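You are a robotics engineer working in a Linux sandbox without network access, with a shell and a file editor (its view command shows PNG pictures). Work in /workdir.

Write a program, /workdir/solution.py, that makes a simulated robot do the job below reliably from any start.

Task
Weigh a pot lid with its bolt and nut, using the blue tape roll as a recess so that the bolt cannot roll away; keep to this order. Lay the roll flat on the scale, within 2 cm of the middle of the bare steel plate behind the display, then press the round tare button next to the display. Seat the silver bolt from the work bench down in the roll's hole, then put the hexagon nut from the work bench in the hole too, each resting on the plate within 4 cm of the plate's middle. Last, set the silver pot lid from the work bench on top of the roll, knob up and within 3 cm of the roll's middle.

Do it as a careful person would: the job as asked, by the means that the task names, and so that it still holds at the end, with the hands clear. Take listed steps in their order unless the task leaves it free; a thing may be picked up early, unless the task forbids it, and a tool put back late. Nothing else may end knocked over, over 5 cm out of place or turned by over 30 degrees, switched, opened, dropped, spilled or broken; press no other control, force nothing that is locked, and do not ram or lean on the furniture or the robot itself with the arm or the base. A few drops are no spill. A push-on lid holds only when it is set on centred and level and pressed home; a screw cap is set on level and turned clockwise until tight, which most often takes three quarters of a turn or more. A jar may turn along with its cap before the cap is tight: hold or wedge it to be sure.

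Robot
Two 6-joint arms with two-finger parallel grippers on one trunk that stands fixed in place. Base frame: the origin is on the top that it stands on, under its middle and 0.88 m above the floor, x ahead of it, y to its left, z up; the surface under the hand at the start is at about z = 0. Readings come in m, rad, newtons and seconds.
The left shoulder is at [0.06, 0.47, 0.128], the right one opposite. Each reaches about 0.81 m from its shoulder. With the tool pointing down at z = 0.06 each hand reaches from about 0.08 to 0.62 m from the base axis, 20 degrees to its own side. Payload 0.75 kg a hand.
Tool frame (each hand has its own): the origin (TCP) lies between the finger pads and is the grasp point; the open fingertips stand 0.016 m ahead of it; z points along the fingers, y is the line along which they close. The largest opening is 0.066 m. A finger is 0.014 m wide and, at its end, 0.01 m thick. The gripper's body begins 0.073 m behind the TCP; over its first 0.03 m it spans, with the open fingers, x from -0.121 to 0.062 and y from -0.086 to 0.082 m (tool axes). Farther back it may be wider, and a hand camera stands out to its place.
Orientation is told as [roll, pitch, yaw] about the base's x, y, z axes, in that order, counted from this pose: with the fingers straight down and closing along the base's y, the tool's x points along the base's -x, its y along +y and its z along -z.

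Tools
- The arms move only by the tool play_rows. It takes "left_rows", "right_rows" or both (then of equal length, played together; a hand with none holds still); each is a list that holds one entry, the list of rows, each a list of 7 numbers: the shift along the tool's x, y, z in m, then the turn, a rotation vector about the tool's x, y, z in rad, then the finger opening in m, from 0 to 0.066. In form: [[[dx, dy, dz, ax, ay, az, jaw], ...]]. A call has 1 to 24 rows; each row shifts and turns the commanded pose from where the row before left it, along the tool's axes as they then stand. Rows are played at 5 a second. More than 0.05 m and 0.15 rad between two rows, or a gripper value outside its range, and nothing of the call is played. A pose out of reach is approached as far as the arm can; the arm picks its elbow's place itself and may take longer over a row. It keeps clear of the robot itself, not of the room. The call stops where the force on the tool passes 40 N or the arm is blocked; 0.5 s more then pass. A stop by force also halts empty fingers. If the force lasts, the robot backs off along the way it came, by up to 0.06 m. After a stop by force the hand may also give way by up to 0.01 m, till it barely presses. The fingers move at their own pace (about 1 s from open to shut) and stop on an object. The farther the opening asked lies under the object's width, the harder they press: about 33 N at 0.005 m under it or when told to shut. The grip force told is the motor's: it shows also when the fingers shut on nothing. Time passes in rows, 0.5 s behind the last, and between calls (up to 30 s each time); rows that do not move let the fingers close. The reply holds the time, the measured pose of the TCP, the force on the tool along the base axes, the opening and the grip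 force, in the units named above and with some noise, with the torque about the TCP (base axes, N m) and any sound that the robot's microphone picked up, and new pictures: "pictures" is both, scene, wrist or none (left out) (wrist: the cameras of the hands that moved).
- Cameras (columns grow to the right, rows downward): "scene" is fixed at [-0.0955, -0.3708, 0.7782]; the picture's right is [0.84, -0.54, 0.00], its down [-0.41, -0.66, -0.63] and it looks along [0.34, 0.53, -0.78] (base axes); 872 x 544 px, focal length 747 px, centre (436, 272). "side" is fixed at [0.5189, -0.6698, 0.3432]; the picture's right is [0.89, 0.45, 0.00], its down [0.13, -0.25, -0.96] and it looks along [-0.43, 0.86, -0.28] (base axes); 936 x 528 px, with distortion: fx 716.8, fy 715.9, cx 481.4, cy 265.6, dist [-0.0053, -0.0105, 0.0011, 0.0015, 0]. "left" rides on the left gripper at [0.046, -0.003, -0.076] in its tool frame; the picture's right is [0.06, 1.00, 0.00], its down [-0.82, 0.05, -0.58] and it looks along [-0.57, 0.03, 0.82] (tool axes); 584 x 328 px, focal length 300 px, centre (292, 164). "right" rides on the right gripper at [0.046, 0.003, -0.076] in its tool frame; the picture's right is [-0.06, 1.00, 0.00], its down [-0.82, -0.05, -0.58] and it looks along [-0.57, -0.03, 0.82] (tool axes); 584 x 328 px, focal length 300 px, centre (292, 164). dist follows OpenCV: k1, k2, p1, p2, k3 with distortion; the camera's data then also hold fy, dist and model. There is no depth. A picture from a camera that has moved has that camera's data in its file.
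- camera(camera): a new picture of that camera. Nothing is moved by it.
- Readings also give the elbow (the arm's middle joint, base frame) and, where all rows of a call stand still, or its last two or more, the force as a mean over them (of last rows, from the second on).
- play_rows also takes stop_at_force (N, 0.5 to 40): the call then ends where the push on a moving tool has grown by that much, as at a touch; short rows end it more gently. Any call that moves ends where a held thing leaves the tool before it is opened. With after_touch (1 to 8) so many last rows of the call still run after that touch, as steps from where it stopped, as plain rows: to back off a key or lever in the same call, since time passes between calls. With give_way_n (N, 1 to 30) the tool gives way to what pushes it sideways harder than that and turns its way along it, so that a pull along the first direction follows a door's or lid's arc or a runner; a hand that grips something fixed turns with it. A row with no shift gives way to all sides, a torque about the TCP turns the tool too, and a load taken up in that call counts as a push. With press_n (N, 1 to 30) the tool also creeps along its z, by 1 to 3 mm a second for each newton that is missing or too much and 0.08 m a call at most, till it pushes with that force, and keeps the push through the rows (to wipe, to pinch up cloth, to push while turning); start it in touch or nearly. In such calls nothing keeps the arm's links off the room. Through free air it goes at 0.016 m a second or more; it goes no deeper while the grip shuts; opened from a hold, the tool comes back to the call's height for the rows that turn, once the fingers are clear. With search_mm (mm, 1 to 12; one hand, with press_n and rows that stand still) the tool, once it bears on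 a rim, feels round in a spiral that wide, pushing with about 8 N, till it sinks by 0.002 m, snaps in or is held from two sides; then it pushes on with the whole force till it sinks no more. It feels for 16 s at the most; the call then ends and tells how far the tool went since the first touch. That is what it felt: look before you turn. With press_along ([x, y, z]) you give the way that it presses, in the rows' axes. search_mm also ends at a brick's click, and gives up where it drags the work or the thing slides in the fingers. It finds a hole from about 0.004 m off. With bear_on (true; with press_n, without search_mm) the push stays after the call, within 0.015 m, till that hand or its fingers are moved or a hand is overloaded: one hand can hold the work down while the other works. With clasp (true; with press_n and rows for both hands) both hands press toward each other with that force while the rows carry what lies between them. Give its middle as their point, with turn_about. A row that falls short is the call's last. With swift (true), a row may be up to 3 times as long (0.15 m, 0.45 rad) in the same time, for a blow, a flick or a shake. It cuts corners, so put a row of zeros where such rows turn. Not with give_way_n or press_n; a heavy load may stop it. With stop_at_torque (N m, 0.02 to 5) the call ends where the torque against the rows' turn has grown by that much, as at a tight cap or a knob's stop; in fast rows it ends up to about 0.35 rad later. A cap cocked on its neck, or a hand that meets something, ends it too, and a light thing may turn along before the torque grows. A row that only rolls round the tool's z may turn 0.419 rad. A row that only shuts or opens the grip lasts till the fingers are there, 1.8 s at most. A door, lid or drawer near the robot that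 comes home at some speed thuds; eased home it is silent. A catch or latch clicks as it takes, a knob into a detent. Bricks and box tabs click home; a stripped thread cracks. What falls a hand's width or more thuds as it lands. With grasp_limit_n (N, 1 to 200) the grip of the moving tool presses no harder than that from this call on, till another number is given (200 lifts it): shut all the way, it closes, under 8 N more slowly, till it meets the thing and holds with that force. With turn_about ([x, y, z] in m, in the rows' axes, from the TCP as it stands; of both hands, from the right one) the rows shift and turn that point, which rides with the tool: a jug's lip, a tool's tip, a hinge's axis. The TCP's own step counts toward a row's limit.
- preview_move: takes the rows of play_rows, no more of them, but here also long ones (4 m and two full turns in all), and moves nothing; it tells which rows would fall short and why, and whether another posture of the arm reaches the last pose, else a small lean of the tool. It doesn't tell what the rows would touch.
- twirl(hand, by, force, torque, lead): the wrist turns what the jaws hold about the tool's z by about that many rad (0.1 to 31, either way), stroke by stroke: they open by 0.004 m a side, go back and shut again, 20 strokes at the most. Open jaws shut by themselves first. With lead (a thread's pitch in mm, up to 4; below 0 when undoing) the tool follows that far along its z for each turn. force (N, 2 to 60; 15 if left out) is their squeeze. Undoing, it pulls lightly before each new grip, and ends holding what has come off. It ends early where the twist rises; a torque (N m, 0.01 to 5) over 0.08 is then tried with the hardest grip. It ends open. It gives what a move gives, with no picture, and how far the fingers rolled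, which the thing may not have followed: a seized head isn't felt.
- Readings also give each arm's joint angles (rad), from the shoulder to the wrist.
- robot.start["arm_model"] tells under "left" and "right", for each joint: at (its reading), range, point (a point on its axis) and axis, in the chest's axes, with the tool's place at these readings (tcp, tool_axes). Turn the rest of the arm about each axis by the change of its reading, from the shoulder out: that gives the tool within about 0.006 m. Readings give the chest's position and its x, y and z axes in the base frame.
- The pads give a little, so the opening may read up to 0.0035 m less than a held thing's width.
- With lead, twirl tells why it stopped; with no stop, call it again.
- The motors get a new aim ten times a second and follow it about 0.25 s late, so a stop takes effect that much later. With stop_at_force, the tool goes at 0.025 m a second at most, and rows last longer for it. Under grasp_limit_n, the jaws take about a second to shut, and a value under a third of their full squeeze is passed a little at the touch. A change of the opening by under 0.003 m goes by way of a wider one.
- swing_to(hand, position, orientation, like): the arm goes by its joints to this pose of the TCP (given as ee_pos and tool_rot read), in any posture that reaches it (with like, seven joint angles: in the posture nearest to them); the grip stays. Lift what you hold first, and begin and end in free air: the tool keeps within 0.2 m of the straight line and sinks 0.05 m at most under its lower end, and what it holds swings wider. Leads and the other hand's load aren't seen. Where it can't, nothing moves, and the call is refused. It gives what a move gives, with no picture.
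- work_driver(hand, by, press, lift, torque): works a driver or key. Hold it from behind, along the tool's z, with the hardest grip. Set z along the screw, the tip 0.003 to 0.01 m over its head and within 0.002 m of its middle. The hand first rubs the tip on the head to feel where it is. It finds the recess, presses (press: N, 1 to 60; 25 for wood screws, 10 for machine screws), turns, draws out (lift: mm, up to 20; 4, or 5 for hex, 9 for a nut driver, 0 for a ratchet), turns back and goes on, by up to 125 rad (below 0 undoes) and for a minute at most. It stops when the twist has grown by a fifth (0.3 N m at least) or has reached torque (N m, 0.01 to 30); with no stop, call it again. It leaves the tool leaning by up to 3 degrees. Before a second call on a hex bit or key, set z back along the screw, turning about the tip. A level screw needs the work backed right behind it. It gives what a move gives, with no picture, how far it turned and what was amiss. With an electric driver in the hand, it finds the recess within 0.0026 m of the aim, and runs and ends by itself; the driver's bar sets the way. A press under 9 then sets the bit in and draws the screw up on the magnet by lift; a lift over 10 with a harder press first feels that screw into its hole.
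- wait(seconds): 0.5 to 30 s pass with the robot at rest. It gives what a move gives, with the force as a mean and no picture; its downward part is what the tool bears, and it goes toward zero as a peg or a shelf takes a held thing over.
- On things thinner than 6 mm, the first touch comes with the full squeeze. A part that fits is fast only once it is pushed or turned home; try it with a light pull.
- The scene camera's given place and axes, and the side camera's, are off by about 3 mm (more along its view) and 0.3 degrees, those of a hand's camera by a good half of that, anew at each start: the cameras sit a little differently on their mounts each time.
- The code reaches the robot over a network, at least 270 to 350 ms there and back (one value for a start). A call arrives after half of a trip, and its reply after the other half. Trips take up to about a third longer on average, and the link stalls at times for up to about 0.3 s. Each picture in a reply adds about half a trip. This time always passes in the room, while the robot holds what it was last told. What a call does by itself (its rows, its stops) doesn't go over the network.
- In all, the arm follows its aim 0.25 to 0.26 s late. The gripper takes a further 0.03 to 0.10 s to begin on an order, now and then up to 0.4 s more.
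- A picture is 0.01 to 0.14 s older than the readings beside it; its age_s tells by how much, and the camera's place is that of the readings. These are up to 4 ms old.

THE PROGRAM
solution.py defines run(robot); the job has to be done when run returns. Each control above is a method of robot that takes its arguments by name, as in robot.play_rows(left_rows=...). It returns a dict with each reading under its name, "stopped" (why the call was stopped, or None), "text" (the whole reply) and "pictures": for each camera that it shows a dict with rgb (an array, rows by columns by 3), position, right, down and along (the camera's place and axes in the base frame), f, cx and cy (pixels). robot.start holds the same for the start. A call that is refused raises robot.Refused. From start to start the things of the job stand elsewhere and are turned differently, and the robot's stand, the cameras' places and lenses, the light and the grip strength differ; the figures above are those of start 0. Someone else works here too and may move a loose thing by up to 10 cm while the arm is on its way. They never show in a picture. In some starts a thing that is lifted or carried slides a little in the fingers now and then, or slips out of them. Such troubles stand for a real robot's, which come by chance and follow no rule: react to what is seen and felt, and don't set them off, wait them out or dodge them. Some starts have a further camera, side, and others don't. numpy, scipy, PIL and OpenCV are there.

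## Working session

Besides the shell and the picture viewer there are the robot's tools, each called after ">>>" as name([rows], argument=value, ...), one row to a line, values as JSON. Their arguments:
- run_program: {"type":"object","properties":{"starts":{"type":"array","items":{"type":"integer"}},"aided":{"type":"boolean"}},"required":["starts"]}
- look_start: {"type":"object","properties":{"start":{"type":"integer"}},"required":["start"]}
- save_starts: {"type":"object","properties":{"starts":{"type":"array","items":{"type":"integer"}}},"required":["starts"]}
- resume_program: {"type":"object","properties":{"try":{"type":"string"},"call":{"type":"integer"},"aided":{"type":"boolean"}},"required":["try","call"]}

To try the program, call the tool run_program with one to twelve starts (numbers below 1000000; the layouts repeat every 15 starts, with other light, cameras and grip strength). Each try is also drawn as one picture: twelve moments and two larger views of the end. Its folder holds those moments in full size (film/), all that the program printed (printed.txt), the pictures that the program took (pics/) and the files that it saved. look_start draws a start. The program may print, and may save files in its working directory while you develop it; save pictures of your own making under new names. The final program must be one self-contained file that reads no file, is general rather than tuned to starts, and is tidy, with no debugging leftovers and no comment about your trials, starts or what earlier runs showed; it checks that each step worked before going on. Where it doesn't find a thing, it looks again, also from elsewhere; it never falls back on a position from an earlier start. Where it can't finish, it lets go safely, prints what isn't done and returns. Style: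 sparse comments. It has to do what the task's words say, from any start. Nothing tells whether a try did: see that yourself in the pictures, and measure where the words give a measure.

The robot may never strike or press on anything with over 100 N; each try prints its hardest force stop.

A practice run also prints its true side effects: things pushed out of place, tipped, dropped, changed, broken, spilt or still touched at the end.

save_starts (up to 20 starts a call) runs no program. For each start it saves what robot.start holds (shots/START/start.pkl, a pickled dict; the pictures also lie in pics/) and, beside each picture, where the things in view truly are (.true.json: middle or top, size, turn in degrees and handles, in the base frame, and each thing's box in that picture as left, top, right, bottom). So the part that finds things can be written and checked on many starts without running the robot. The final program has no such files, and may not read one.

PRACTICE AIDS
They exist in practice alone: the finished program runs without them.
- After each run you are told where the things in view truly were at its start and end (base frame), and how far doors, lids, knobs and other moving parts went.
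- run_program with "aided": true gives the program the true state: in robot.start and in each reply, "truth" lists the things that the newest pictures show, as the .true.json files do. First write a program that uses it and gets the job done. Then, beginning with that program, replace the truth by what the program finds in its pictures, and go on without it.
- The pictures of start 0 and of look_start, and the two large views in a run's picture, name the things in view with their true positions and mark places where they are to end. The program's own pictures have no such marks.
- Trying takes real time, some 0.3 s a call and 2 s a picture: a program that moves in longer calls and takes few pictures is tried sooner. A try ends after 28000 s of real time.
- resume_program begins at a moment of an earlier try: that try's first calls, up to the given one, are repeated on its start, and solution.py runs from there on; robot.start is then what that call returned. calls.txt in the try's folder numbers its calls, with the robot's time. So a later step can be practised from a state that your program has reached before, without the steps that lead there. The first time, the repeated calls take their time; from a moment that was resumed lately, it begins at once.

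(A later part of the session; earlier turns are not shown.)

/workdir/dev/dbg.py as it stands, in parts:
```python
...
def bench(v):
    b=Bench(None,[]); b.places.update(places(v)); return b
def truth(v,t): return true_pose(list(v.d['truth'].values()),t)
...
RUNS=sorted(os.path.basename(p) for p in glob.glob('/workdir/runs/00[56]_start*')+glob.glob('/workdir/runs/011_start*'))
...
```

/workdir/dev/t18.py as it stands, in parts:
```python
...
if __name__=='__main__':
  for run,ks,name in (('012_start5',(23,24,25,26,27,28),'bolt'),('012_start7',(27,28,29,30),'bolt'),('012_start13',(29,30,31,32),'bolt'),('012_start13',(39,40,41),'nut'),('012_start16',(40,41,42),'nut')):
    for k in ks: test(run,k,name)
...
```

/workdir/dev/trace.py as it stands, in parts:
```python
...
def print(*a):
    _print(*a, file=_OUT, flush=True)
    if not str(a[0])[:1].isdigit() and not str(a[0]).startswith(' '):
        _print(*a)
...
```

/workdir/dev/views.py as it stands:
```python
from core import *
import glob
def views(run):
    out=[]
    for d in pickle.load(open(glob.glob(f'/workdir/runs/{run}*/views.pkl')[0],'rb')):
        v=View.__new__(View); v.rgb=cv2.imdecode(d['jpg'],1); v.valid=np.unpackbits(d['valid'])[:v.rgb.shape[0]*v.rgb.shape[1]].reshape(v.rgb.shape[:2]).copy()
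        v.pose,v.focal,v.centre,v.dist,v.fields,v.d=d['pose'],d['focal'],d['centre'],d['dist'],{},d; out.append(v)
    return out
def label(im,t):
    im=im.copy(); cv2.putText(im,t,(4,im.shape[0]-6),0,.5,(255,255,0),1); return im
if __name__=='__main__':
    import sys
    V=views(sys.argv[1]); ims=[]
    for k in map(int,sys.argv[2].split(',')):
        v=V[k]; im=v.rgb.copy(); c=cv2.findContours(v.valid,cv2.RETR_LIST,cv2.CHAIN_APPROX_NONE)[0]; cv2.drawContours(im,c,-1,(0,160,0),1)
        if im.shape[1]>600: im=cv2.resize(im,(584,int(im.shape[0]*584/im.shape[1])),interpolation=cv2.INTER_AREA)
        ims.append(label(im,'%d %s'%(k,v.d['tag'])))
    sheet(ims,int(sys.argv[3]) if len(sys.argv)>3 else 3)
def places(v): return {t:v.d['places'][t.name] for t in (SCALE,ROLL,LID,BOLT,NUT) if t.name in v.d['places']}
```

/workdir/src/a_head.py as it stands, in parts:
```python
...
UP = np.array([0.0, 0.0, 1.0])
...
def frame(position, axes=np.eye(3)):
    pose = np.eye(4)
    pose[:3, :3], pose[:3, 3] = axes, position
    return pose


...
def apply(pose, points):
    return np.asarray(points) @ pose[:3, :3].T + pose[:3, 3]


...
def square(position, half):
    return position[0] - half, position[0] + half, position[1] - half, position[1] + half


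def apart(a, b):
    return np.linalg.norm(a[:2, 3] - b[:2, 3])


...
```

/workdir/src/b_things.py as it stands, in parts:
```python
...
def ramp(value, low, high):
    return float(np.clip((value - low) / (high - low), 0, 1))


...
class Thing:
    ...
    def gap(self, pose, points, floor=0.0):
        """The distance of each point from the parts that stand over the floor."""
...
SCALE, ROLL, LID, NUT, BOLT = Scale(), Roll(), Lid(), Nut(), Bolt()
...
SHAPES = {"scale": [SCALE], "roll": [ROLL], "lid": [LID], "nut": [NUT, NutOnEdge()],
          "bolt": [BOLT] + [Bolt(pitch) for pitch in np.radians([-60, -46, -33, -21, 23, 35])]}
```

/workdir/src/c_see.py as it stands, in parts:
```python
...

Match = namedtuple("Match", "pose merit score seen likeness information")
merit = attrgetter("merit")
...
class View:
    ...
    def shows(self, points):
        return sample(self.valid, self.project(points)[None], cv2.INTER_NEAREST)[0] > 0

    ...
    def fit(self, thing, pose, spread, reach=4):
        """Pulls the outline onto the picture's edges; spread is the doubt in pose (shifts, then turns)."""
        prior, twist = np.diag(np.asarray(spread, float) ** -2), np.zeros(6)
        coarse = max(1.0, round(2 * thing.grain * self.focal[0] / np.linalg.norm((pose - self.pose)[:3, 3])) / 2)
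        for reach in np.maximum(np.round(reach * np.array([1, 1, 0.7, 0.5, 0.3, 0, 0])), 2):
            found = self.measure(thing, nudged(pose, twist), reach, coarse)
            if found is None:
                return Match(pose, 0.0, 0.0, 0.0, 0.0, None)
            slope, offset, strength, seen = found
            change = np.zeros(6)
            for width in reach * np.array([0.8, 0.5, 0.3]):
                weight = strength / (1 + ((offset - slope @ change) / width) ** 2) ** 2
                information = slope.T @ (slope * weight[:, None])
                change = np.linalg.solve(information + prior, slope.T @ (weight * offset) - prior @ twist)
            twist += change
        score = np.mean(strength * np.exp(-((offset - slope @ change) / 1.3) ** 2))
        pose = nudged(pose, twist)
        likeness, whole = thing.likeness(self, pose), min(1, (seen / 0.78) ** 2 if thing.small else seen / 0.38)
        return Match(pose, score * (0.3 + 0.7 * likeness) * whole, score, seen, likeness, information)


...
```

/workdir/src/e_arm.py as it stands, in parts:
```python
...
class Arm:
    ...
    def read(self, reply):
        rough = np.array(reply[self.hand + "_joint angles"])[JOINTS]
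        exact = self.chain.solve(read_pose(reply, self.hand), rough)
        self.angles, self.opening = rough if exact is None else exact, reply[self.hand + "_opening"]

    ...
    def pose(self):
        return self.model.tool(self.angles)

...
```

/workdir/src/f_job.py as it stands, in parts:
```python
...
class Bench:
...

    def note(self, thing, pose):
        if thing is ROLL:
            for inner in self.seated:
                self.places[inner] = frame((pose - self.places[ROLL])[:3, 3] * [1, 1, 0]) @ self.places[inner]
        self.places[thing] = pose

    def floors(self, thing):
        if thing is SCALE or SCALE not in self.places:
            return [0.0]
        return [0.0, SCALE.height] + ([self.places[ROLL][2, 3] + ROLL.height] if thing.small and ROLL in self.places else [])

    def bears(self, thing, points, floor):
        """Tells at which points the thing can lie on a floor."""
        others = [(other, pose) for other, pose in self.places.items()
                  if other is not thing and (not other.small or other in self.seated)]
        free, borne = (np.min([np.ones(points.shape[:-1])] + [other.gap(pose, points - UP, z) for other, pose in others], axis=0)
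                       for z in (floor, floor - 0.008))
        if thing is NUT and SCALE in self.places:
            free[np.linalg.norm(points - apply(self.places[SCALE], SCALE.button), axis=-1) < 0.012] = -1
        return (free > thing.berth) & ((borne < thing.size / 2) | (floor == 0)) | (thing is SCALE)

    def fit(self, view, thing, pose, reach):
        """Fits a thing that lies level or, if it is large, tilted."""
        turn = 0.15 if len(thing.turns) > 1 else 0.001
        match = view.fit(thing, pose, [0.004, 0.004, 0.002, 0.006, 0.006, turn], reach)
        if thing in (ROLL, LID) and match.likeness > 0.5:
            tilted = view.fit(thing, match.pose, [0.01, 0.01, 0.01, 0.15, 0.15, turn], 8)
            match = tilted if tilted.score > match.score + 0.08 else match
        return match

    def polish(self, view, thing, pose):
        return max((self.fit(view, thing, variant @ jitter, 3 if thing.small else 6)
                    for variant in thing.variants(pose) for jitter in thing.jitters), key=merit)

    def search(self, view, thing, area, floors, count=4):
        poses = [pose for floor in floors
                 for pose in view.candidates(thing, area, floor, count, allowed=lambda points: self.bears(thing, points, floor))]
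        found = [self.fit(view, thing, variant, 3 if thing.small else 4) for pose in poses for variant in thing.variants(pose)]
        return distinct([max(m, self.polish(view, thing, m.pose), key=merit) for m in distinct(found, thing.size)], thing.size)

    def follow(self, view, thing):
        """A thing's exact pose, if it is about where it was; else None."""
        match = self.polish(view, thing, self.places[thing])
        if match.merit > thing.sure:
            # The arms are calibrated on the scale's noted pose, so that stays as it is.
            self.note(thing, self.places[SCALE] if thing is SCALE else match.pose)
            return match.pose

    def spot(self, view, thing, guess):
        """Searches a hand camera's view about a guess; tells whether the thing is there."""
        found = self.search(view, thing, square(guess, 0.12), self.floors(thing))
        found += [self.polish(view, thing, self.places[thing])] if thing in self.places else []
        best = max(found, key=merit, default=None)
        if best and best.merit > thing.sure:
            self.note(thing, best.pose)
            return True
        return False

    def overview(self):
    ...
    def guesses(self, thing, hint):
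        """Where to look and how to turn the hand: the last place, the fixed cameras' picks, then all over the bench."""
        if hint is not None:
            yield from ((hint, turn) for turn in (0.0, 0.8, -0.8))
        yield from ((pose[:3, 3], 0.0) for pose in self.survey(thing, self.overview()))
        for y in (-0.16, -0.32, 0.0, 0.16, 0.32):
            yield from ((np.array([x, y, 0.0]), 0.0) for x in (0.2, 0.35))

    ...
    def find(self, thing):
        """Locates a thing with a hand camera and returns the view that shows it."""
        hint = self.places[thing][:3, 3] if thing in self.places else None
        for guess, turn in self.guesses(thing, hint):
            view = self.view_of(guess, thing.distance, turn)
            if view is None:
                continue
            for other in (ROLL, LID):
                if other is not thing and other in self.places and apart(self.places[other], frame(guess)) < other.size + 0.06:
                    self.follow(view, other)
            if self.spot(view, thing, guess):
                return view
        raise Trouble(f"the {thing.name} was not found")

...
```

```bash
cd /workdir; cp -r src /tmp/src_bak1; python3 - <<'E'
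import re
def sub(path, a, b, n=1):
    s=open(path).read(); assert s.count(a)>=1, (path,a); 
    if n==1: assert s.count(a)==1,(path,a,s.count(a))
    open(path,'w').write(s.replace(a,b))
c='src/c_see.py'
sub(c,'"pose merit score seen likeness information")','"thing pose merit score likeness information")')
sub(c,'return Match(pose, 0.0, 0.0, 0.0, 0.0, None)','return Match(thing, pose, 0.0, 0.0, 0.0, None)')
sub(c,'return Match(pose, score * (0.3 + 0.7 * likeness) * whole, score, seen, likeness, information)','return Match(thing, pose, score * (0.3 + 0.7 * likeness) * whole, score, likeness, information)')
f='src/f_job.py'
sub(f,'''    def note(self, thing, pose):
        if thing is ROLL:
            for inner in self.seated:
                self.places[inner] = frame((pose - self.places[ROLL])[:3, 3] * [1, 1, 0]) @ self.places[inner]
        self.places[thing] = pose
''','''    def shape(self, thing):
        """A thing in the posture in which it was last seen."""
        return next((shape for shape in SHAPES[thing.name] if shape in self.places), thing)

    def note(self, thing, pose):
        if thing is ROLL:
            for inner in map(self.shape, self.seated):
                self.places[inner] = frame((pose - self.places[ROLL])[:3, 3] * [1, 1, 0]) @ self.places[inner]
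        self.places.pop(self.shape(thing), None)
        self.places[thing] = pose
''')
sub(f,'''        return [0.0, SCALE.height] + ([self.places[ROLL][2, 3] + ROLL.height] if thing.small and ROLL in self.places else [])

    def bears(self, thing, points, floor):
        """Tells at which points the thing can lie on a floor."""
        others = [(other, pose) for other, pose in self.places.items()
                  if other is not thing and (not other.small or other in self.seated)]
        free, borne = (np.min([np.ones(points.shape[:-1])] + [other.gap(pose, points - UP, z) for other, pose in others], axis=0)
                       for z in (floor, floor - 0.008))
        if thing is NUT and SCALE in self.places:
            free[np.linalg.norm(points - apply(self.places[SCALE], SCALE.button), axis=-1) < 0.012] = -1
        return (free > thing.berth) & ((borne < thing.size / 2) | (floor == 0)) | (thing is SCALE)
''','''        rim = [self.places[ROLL][2, 3] + ROLL.height] if thing.small and not thing.odd and ROLL in self.places else []
        return [0.0, SCALE.height] + rim

    def room(self, thing, points, floor):
        """The distance of each point from the other things that stand over a floor and are known for sure."""
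        others = [other for other in self.places if not other.small] + [self.shape(other) for other in self.seated]
        gaps = [other.gap(self.places[other], points, floor) for other in others if other.name != thing.name]
        return np.min(gaps + [np.ones(points.shape[:-1])], axis=0)

    def bears(self, thing, points, floor):
        """Tells at which points the thing can lie on a floor."""
        free, borne = (self.room(thing, points - UP, z) for z in (floor, floor - 0.008))
        if isinstance(thing, Nut) and SCALE in self.places:
            free[np.linalg.norm(points - apply(self.places[SCALE], SCALE.button), axis=-1) < 0.012] = -1
        if thing.propped:
            free[free > thing.size] = -1
        return (free > thing.berth) & ((borne < thing.size / 2) | (floor == 0)) | (thing is SCALE)
''')
sub(f,'''            match = tilted if tilted.score > match.score + 0.08 else match
        return match
''','''            match = tilted if tilted.score > match.score + 0.08 else match
        if isinstance(thing, Bolt):
            # It cannot pass through another thing, nor stand propped without one.
            room = self.room(thing, apply(match.pose, thing.body), match.pose[2, 3]).min()
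            doubt = ramp(-room, -0.003, 0.001) + thing.propped * (0.2 + ramp(room, 0.008, 0.014))
            match = match._replace(merit=match.merit * (1 - 0.35 * doubt))
        return match
''')
sub(f,'''        """Searches a hand camera's view about a guess; tells whether the thing is there."""
        found = self.search(view, thing, square(guess, 0.12), self.floors(thing))
        found += [self.polish(view, thing, self.places[thing])] if thing in self.places else []
        best = max(found, key=merit, default=None)
        if best and best.merit > thing.sure:
            self.note(thing, best.pose)
            return True
        return False
''','''        """The best match in a hand camera's view about a guess, in any posture, or None."""
        area = square(guess, 0.12)
        found = [self.polish(view, shape, self.places[shape]) for shape in SHAPES[thing.name] if shape in self.places]
        for shape in SHAPES[thing.name]:
            found += self.search(view, shape, area, self.floors(shape))
            best = max(found, key=merit, default=None)
            if best and best.merit > best.thing.sure + 0.1:
                area = square(best.pose[:3, 3], 0.02)
        return best
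''')
sub(f,'''        hint = self.places[thing][:3, 3] if thing in self.places else None
        for guess, turn in self.guesses(thing, hint):''','''        for guess, turn in self.guesses(thing, self.places.get(self.shape(thing))):''')
sub(f,'''            yield from ((hint, turn) for turn in (0.0, 0.8, -0.8))''','''            yield from ((hint[:3, 3], turn) for turn in (0.0, 0.8, -0.8))''')
sub(f,'''            if self.spot(view, thing, guess):
                return view
''','''            match = self.spot(view, thing, guess)
            if match and match.merit > match.thing.sure:
                self.note(match.thing, match.pose)
                return view
''')
E
sed -i 's/ v%.2f l%.2f)'"'"'%(fmt(x.pose),x.merit,x.score,x.seen,x.likeness)/ l%.2f)'"'"'%(fmt(x.pose),x.merit,x.score,x.likeness)/' dev/dbg.py
cat > dev/t19.py <<'E'
from dbg import *
import sys
# spot() on all stored find views of a small thing: which shape wins?
name=sys.argv[1]; base=SHAPES[name][0]
runs=sys.argv[2:] or RUNS+['012_start5','012_start7','012_start13','012_start16']
for run in runs:
    V=views(run)
    v5=[v for v in V if 'scale' in v.d['places'] and 'roll' in v.d['places']][0]
    off=(places(v5)[SCALE]-truth(v5,SCALE))[:3,3]*[1,1,0]
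    for k,v in enumerate(V):
        if not v.d['hand'] or not ('find:'+name in v.d['tag'] or 'inspect:'+name in v.d['tag']): continue
        b=bench(v); tr=v.d['truth'].get(name)
        if tr is None or ROLL not in b.places: continue
        c=tr['centre']+off
        if name=='nut': b.seated=[BOLT]
        guess=b.places[base][:3,3] if base in b.places else c
        if apart(b.places[ROLL],frame(guess))<.12: b.follow(v,ROLL)
        t0=time.time(); log=[]; s0=b.search
        def s(*a): 
            r=s0(*a); log.extend(r); return r
        b.search=s
        m=b.spot(v,base,guess)
        if m is None: print(run,k,None); continue
        cen=apply(m.pose,m.thing.hull).mean(0) if name=='nut' else apply(m.pose@m.thing.axis,[0,0,0])
        other=max([x for x in log if x.thing.odd!=m.thing.odd],key=merit,default=None)
        far=max([x for x in log if apart(x.pose,frame(c))>.012],key=merit,default=None)
        print(run,k,'seen' if v.shows(c[None])[0] else 'HID ','true',(c*1e3).round(),'t',tr['tilt'],'-> sh%d m%.2f err'%(SHAPES[name].index(m.thing),m.merit),((cen-c)*1e3).round(),
              'other %.2f'%other.merit if other else '','far sh%d %.2f'%(SHAPES[name].index(far.thing),far.merit) if far else '','%.1fs'%(time.time()-t0),flush=True)
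E
cd dev; (timeout 560 python3 t19.py bolt > /tmp/bolt.txt 2>&1 &) ; timeout 560 python3 t19.py nut > /tmp/nut.txt 2>&1; cat /tmp/nut.txt
```

```text
005_start0 34 seen true [239. 222.   4.] t 0 -> sh0 m0.92 err [1. 1. 1.] other 0.35 far sh0 0.28 1.0s
005_start0 39 seen true [331.   5.  22.] t 0 -> sh0 m0.81 err [2. 0. 1.] other 0.43 far sh0 0.31 0.9s
006_start2 21 seen true [244.  91.   4.] t 0 -> sh0 m0.90 err [1. 1. 2.] other 0.39 far sh0 0.44 0.9s
006_start2 25 seen true [328. -53.  22.] t 0 -> sh0 m0.76 err [2. 3. 1.] other 0.43 far sh0 0.33 0.9s
006_start3 21 seen true [217. 171.   4.] t 0 -> sh0 m0.88 err [2. 2. 2.] other 0.33 far sh0 0.24 0.9s
006_start3 25 seen true [324. -48.  22.] t 0 -> sh0 m0.73 err [2. 2. 2.] other 0.38 far sh0 0.11 0.9s
006_start4 21 seen true [240. 138.   4.] t 0 -> sh0 m0.84 err [1. 0. 2.] other 0.46 far sh0 0.24 1.1s
006_start4 25 seen true [341. -99.  22.] t 0 -> sh0 m0.63 err [3. 2. 0.] other 0.45 far sh1 0.45 3.1s
011_start10 24 seen true [240.  61.   4.] t 0 -> sh0 m0.72 err [3. 1. 2.] other 0.50 far sh0 0.21 1.0s
011_start10 28 seen true [ 333. -104.   22.] t 0 -> sh0 m0.61 err [2. 0. 1.] other 0.46 far sh1 0.46 2.8s
011_start11 30 seen true [231. 270.   4.] t 0 -> sh0 m0.94 err [4. 2. 1.] other 0.58 far sh0 0.28 0.9s
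011_start11 34 seen true [324.  -2.  22.] t 0 -> sh0 m0.77 err [2. 1. 1.] other 0.42 far sh1 0.37 0.9s
011_start12 24 seen true [188.  22.   4.] t 0 -> sh0 m0.81 err [3. 2. 1.] other 0.48 far sh0 0.27 0.9s
011_start12 28 seen true [ 332. -101.   22.] t 0 -> sh0 m0.65 err [2. 0. 1.] other 0.47 far sh1 0.47 2.5s
011_start14 24 seen true [230. 221.   4.] t 0 -> sh0 m0.95 err [1. 2. 1.] other 0.47 far sh0 0.25 1.1s
011_start14 28 seen true [327. -44.  22.] t 0 -> sh0 m0.81 err [2. 1. 1.] other 0.44 far sh0 0.35 0.9s
011_start6 51 seen true [216.  53.   4.] t 0 -> sh0 m0.83 err [ 3. -1.  1.] other 0.49 far sh0 0.23 1.2s
011_start6 55 seen true [ 331. -105.   22.] t 0 -> sh0 m0.65 err [ 3.  2. -1.] other 0.41 far sh1 0.41 2.9s
011_start7 29 seen true [204. 164.   4.] t 0 -> sh0 m0.94 err [4. 2. 1.] other 0.34 far sh0 0.25 1.0s
011_start7 33 seen true [205. 162.   4.] t 0 -> sh0 m0.94 err [4. 2. 1.] other 0.34 far sh0 0.27 1.0s
011_start7 37 seen true [204. 162.   4.] t 0 -> sh0 m0.94 err [4. 3. 1.] other 0.29 far sh0 0.26 1.0s
011_start7 41 seen true [204. 163.   4.] t 0 -> sh0 m0.94 err [4. 2. 1.] other 0.34 far sh0 0.25 1.0s
011_start7 45 seen true [205. 163.   4.] t 0 -> sh0 m0.94 err [4. 3. 1.] other 0.32 far sh0 0.25 0.8s
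011_start7 49 seen true [205. 162.   4.] t 0 -> sh0 m0.94 err [4. 2. 1.] other 0.35 far sh0 0.26 0.8s
011_start7 53 seen true [205. 162.   4.] t 0 -> sh0 m0.94 err [4. 2. 0.] other 0.28 far sh0 0.27 0.8s
011_start7 57 seen true [203. 162.   4.] t 0 -> sh0 m0.94 err [5. 1. 1.] other 0.33 far sh0 0.28 1.1s
011_start7 61 seen true [204. 162.   4.] t 0 -> sh0 m0.94 err [4. 2. 1.] other 0.34 far sh0 0.26 1.0s
011_start7 65 seen true [206. 163.   4.] t 0 -> sh0 m0.94 err [4. 2. 1.] other 0.33 far sh0 0.26 0.9s
011_start8 24 seen true [195. 184.   4.] t 0 -> sh0 m0.94 err [4. 3. 1.] other 0.46 far sh0 0.29 0.9s
011_start8 28 seen true [329.   6.  22.] t 0 -> sh0 m0.86 err [3. 0. 1.] other 0.42 far sh0 0.13 0.9s
011_start9 24 seen true [229.  76.   4.] t 0 -> sh0 m0.94 err [3. 1. 1.] other 0.46 far sh0 0.34 1.1s
011_start9 28 seen true [326. -55.  22.] t 0 -> sh0 m0.72 err [2. 2. 1.] other 0.41 far sh0 0.27 1.0s
012_start5 31 seen true [200.  77.   4.] t 0 -> sh0 m0.81 err [1. 0. 1.] other 0.47 far sh0 0.28 1.1s
012_start5 33 seen true [263.  16.  22.] t 0 -> sh0 m0.62 err [1. 2. 1.] other 0.55 far sh1 0.55 2.6s
012_start5 35 seen true [303.  -9.  22.] t 180 -> sh0 m0.57 err [2. 1. 0.] other 0.40 far sh0 0.43 2.6s
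012_start5 36 seen true [303.  -9.  22.] t 180 -> sh0 m0.62 err [2. 1. 0.] other 0.44 far sh0 0.47 2.7s
012_start13 37 seen true [229. 175.   4.] t 0 -> sh0 m0.90 err [3. 2. 1.] other 0.46 far sh0 0.27 1.2s
012_start13 39 seen true [303.  40.  26.] t 90 -> sh1 m0.61 err [-1.  1.  0.] other 0.42 far sh0 0.38 3.1s
012_start13 40 seen true [303.  40.  26.] t 90 -> sh1 m0.72 err [-0.  1.  1.] other 0.45 far sh0 0.37 2.9s
012_start13 41 seen true [303.  40.  26.] t 90 -> sh1 m0.61 err [2. 0. 1.] other 0.43 far sh1 0.44 3.1s
012_start13 44 HID  true [303.  40.  26.] t 90 -> sh0 m0.00 err [-7. -7. 41.] other 0.00 far sh0 0.00 2.7s
012_start13 45 seen true [303.  40.  26.] t 90 -> sh1 m0.39 err [ -90. -110.    0.] other 0.37 far sh1 0.39 2.4s
012_start13 46 HID  true [303.  40.  26.] t 90 -> sh1 m0.38 err [  65. -108.    0.] other 0.33 far sh1 0.38 2.7s
012_start13 47 HID  true [303.  40.  26.] t 90 -> sh0 m0.15 err [ -34. -121.   -4.] other 0.15 far sh0 0.15 2.5s
012_start13 48 HID  true [303.  40.  26.] t 90 -> sh0 m0.00 err [-7. -7. 41.]   2.4s
012_start13 49 HID  true [303.  40.  26.] t 90 -> sh1 m0.43 err [-96. -96.  -0.] other 0.37 far sh1 0.43 2.7s
012_start13 50 HID  true [303.  40.  26.] t 90 -> sh1 m0.40 err [  3. -48.   0.] other 0.32 far sh1 0.40 2.6s
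012_start13 51 seen true [303.  40.  26.] t 90 -> sh0 m0.53 err [-92. -77.  -4.] other 0.44 far sh0 0.53 2.4s
012_start13 52 HID  true [303.  40.  26.] t 90 -> sh1 m0.42 err [101. -25.  -1.] other 0.32 far sh1 0.42 3.2s
012_start13 53 HID  true [303.  40.  26.] t 90 -> sh1 m0.32 err [-43. 112.  -2.] other 0.27 far sh1 0.32 2.8s
012_start13 54 HID  true [303.  40.  26.] t 90 -> sh0 m0.00 err [-7. -7. 41.] other 0.00 far sh0 0.00 2.6s
012_start16 36 seen true [209.  21.   4.] t 0 -> sh0 m0.94 err [3. 0. 0.] other 0.52 far sh0 0.31 1.2s
012_start16 38 seen true [260. -28.  22.] t 0 -> sh0 m0.68 err [2. 2. 0.] other 0.39 far sh0 0.36 1.3s
012_start16 40 seen true [323. -57.  26.] t 90 -> sh0 m0.43 err [ 5.  2. -4.] other 0.39 far sh1 0.37 3.3s
012_start16 41 seen true [323. -57.  26.] t 90 -> sh0 m0.43 err [  71. -100.   -4.] other 0.33 far sh0 0.43 3.2s
012_start16 42 seen true [323. -57.  26.] t 90 -> sh1 m0.51 err [1. 2. 0.] other 0.40 far sh1 0.41 2.7s
012_start16 45 HID  true [323. -57.  26.] t 90 -> sh0 m0.00 err [-23. -11.  46.]   2.1s
012_start16 46 HID  true [323. -57.  26.] t 90 -> sh0 m0.00 err [-23. -11.  46.]   2.1s
012_start16 47 HID  true [323. -57.  26.] t 90 -> sh0 m0.00 err [-23. -11.  46.] other 0.00 far sh0 0.00 2.2s
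012_start16 48 seen true [323. -57.  26.] t 90 -> sh1 m0.63 err [1. 1. 0.] other 0.43 far sh1 0.46 2.6s
012_start16 49 HID  true [323. -57.  26.] t 90 -> sh0 m0.38 err [-94. -32.  -4.] other 0.35 far sh0 0.38 2.4s
012_start16 50 HID  true [323. -57.  26.] t 90 -> sh0 m0.24 err [  65. -121.   -5.] other 0.23 far sh0 0.24 2.5s
012_start16 51 HID  true [323. -57.  26.] t 90 -> sh0 m0.09 err [ -46. -117.   -3.] other 0.07 far sh0 0.09 2.4s
012_start16 52 seen true [323. -57.  26.] t 90 -> sh1 m0.48 err [-3.  1.  2.] other 0.43 far sh1 0.48 2.5s
012_start16 53 seen true [323. -57.  26.] t 90 -> sh1 m0.50 err [2. 2. 1.] other 0.34 far sh0 0.26 2.5s
012_start16 54 HID  true [323. -57.  26.] t 90 -> sh0 m0.55 err [-103.  -27.   -4.] other 0.51 far sh0 0.55 2.4s
012_start16 55 HID  true [323. -57.  26.] t 90 -> sh1 m0.38 err [97. 18.  0.] other 0.38 far sh1 0.38 2.5s
012_start16 56 HID  true [323. -57.  26.] t 90 -> sh1 m0.11 err [-36. 106. -16.] other 0.10 far sh1 0.11 2.4s
012_start16 57 HID  true [323. -57.  26.] t 90 -> sh0 m0.00 err [-23. -11.  46.]   2.6s
```

```bash
sleep 200; cat /tmp/bolt.txt | cut -c1-140
```

```text
005_start0 26 seen true [ 230. -148.    9.] t 0 -> sh0 m0.69 err [-1.  2. -3.]  far sh0 0.32 1.7s
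005_start0 31 seen true [320.  28.  27.] t 0 -> sh0 m0.67 err [ 1.  0. -2.] other 0.52 far sh2 0.49 3.8s
006_start2 16 seen true [ 195. -210.    9.] t 0 -> sh0 m0.77 err [ 2.  1. -4.]  far sh0 0.33 2.0s
006_start2 20 seen true [316. -29.  27.] t 0 -> sh0 m0.61 err [ 2.  1. -4.] other 0.55 far sh3 0.50 4.6s
006_start3 16 seen true [ 191. -171.    9.] t 0 -> sh0 m0.74 err [ 3. -1. -3.]  far sh0 0.29 2.1s
006_start3 20 seen true [314. -22.  27.] t 0 -> sh0 m0.58 err [ 2.  1. -3.] other 0.54 far sh0 0.28 16.6s
006_start4 16 seen true [ 200. -232.    9.] t 0 -> sh0 m0.78 err [ 2.  3. -3.]  far sh0 0.36 1.9s
006_start4 20 seen true [327. -77.  27.] t 0 -> sh0 m0.66 err [ 1.  1. -2.] other 0.48 far sh0 0.28 4.1s
011_start10 18 seen true [ 197. -221.    9.] t 0 -> sh0 m0.78 err [-0.  2. -3.] other 0.12 far sh0 0.35 4.8s
011_start10 22 seen true [325. -74.  27.] t 0 -> sh0 m0.76 err [ 2.  1. -3.] other 0.66 far sh1 0.36 3.7s
011_start11 18 seen true [ 198. -186.    9.] t 0 -> sh0 m0.73 err [ 3.  0. -3.]  far sh0 0.37 1.5s
011_start11 21 HID  true [ 265. -217.    9.] t 0 -> sh0 m0.43 err [ 2. -1. -1.] other 0.22 far sh0 0.37 17.7s
011_start11 22 seen true [ 265. -217.    9.] t 0 -> sh0 m0.63 err [ 3. -0. -3.]  far sh0 0.43 1.4s
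011_start11 28 seen true [310.  25.  27.] t 0 -> sh0 m0.66 err [ 3.  2. -4.] other 0.56 far sh6 0.48 4.0s
011_start12 18 seen true [ 206. -276.    9.] t 0 -> sh0 m0.80 err [-2.  3. -4.]  far sh0 0.39 2.2s
011_start12 22 seen true [315. -81.  27.] t 0 -> sh0 m0.65 err [ 2.  1. -2.] other 0.58 far sh2 0.34 4.2s
011_start14 18 seen true [ 204. -226.    9.] t 0 -> sh0 m0.74 err [ 1.  0. -2.]  far sh0 0.34 1.5s
011_start14 22 seen true [313. -23.  27.] t 0 -> sh0 m0.63 err [ 1.  1. -2.] other 0.53 far sh0 0.32 3.9s
011_start5 18 seen true [ 190. -220.    9.] t 0 -> sh0 m0.78 err [ 2. -1. -2.]  far sh0 0.31 2.1s
011_start5 22 seen true [ 191. -217.    9.] t 0 -> sh0 m0.74 err [ 2. -1. -3.]  far sh0 0.30 2.4s
011_start5 26 seen true [ 190. -217.    9.] t 0 -> sh0 m0.74 err [ 2. -1. -3.]  far sh0 0.29 2.0s
011_start5 30 seen true [ 192. -217.    9.] t 0 -> sh0 m0.77 err [ 2. -1. -3.]  far sh0 0.32 1.9s
011_start5 34 seen true [ 191. -218.    9.] t 0 -> sh0 m0.74 err [ 2. -0. -3.]  far sh0 0.28 1.7s
011_start5 38 seen true [ 191. -217.    9.] t 0 -> sh0 m0.75 err [ 2. -1. -3.]  far sh0 0.32 1.9s
011_start5 42 seen true [ 190. -218.    9.] t 0 -> sh0 m0.74 err [ 2. -1. -3.]  far sh0 0.31 1.8s
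011_start5 46 seen true [ 190. -217.    9.] t 0 -> sh0 m0.77 err [ 2. -1. -3.]  far sh0 0.32 1.5s
011_start5 50 seen true [ 189. -217.    9.] t 0 -> sh0 m0.78 err [ 2. -1. -3.]  far sh0 0.34 1.5s
011_start5 54 seen true [ 191. -217.    9.] t 0 -> sh0 m0.76 err [ 2. -1. -3.]  far sh0 0.32 1.5s
011_start6 18 seen true [ 199. -284.    9.] t 0 -> sh0 m0.80 err [ 0.  3. -3.]  far sh0 0.41 1.8s
011_start6 22 seen true [ 199. -282.    9.] t 0 -> sh0 m0.86 err [-0.  2. -3.]  far sh0 0.36 1.8s
011_start6 26 seen true [ 200. -282.    9.] t 0 -> sh0 m0.86 err [ 0.  3. -3.]  far sh0 0.36 1.8s
011_start6 30 seen true [ 198. -278.    9.] t 0 -> sh0 m0.81 err [ 0.  3. -3.]  far sh0 0.37 1.3s
011_start6 34 seen true [ 200. -281.    9.] t 0 -> sh0 m0.83 err [ 0.  2. -3.]  far sh0 0.35 1.8s
011_start6 38 seen true [ 199. -281.    9.] t 0 -> sh0 m0.83 err [ 0.  2. -3.]  far sh0 0.37 1.4s
011_start6 42 seen true [ 200. -282.    9.] t 0 -> sh0 m0.84 err [ 1.  2. -3.]  far sh0 0.37 1.4s
011_start6 45 seen true [ 245. -186.   19.] t 38 -> sh0 m0.66 err [-1.  1.  5.] other 0.65 far sh0 0.26 4.2s
011_start6 49 seen true [316. -86.  25.] t 60 -> sh0 m0.63 err [1. 1. 1.] other 0.55 far sh1 0.50 3.7s
011_start7 23 seen true [ 224. -169.    9.] t 0 -> sh0 m0.70 err [ 3. -1. -2.] other 0.40 far sh5 0.40 4.4s
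011_start7 27 seen true [314. -21.  27.] t 0 -> sh0 m0.59 err [ 4.  0. -4.] other 0.49 far sh6 0.43 3.7s
011_start8 18 seen true [ 197. -144.    9.] t 0 -> sh0 m0.75 err [ 1.  3. -4.]  far sh0 0.31 1.9s
011_start8 22 seen true [316.  23.  27.] t 0 -> sh0 m0.66 err [ 1.  1. -1.] other 0.48 far sh4 0.45 4.3s
011_start9 18 seen true [ 191. -254.    9.] t 0 -> sh0 m0.72 err [ 2.  1. -3.]  far sh0 0.39 1.6s
011_start9 22 seen true [315. -30.  27.] t 0 -> sh0 m0.69 err [ 2.  1. -3.] other 0.59 far sh6 0.53 4.1s
012_start5 21 seen true [ 190. -220.    9.] t 0 -> sh0 m0.75 err [ 2. -1. -3.]  far sh0 0.32 2.3s
012_start5 23 seen true [265. -85.  40.] t 30 -> sh6 m0.58 err [ 1.  0. -1.] other 0.36 far sh2 0.40 19.4s
012_start5 25 seen true [338. -19.  39.] t 151 -> sh3 m0.54 err [-1.  0.  2.] other 0.39 far sh1 0.45 17.7s
012_start5 27 seen true [338. -19.  39.] t 151 -> sh3 m0.63 err [-1.  1.  2.] other 0.44 far sh0 0.44 10.1s
012_start5 30 seen true [311. -22.  23.] t 172 -> sh0 m0.69 err [ 1. -0.  3.] other 0.52 far sh3 0.48 3.7s
012_start7 23 seen true [ 230. -168.    9.] t 0 -> sh0 m0.72 err [ 2.  0. -2.] other 0.39 far sh1 0.39 4.2s
012_start7 25 seen true [ 259. -152.    6.] t 119 -> sh0 m0.75 err [0. 2. 0.] other 0.39 far sh0 0.34 4.1s
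012_start7 27 seen true [293. -56.  40.] t 117 -> sh2 m0.59 err [3. 4. 4.] other 0.34 far sh0 0.34 7.2s
012_start7 29 seen true [293. -56.  40.] t 117 -> sh3 m0.58 err [-0.  4.  1.] other 0.36 far sh1 0.45 14.9s
012_start7 30 seen true [293. -56.  40.] t 117 -> sh3 m0.52 err [0. 1. 1.] other 0.35 far sh3 0.28 14.7s
012_start7 32 seen true [293. -56.  40.] t 117 -> sh3 m0.56 err [-0.  3.  1.] other 0.36 far sh0 0.36 14.5s
012_start7 33 seen true [293. -56.  40.] t 117 -> sh3 m0.55 err [-1.  3.  1.] other 0.42 far sh0 0.42 13.9s
012_start7 35 seen true [293. -56.  40.] t 117 -> sh3 m0.60 err [0. 4. 0.] other 0.33 far sh1 0.45 6.7s
012_start7 36 seen true [293. -56.  40.] t 117 -> sh3 m0.53 err [-1.  4.  1.] other 0.47 far sh0 0.47 13.4s
012_start7 38 seen true [293. -56.  40.] t 117 -> sh3 m0.57 err [-0.  3.  1.] other 0.33 far sh2 0.35 13.6s
012_start7 39 seen true [293. -56.  40.] t 117 -> sh3 m0.55 err [-1.  4.  1.] other 0.48 far sh0 0.48 13.3s
012_start7 41 seen true [293. -56.  40.] t 117 -> sh3 m0.58 err [-0.  4.  0.] other 0.33 far sh5 0.35 13.9s
012_start7 42 seen true [293. -56.  40.] t 117 -> sh3 m0.54 err [-1.  4.  1.] other 0.44 far sh0 0.44 13.4s
012_start7 44 seen true [293. -56.  40.] t 117 -> sh3 m0.55 err [-0.  3.  1.] other 0.35 far sh5 0.36 15.8s
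```

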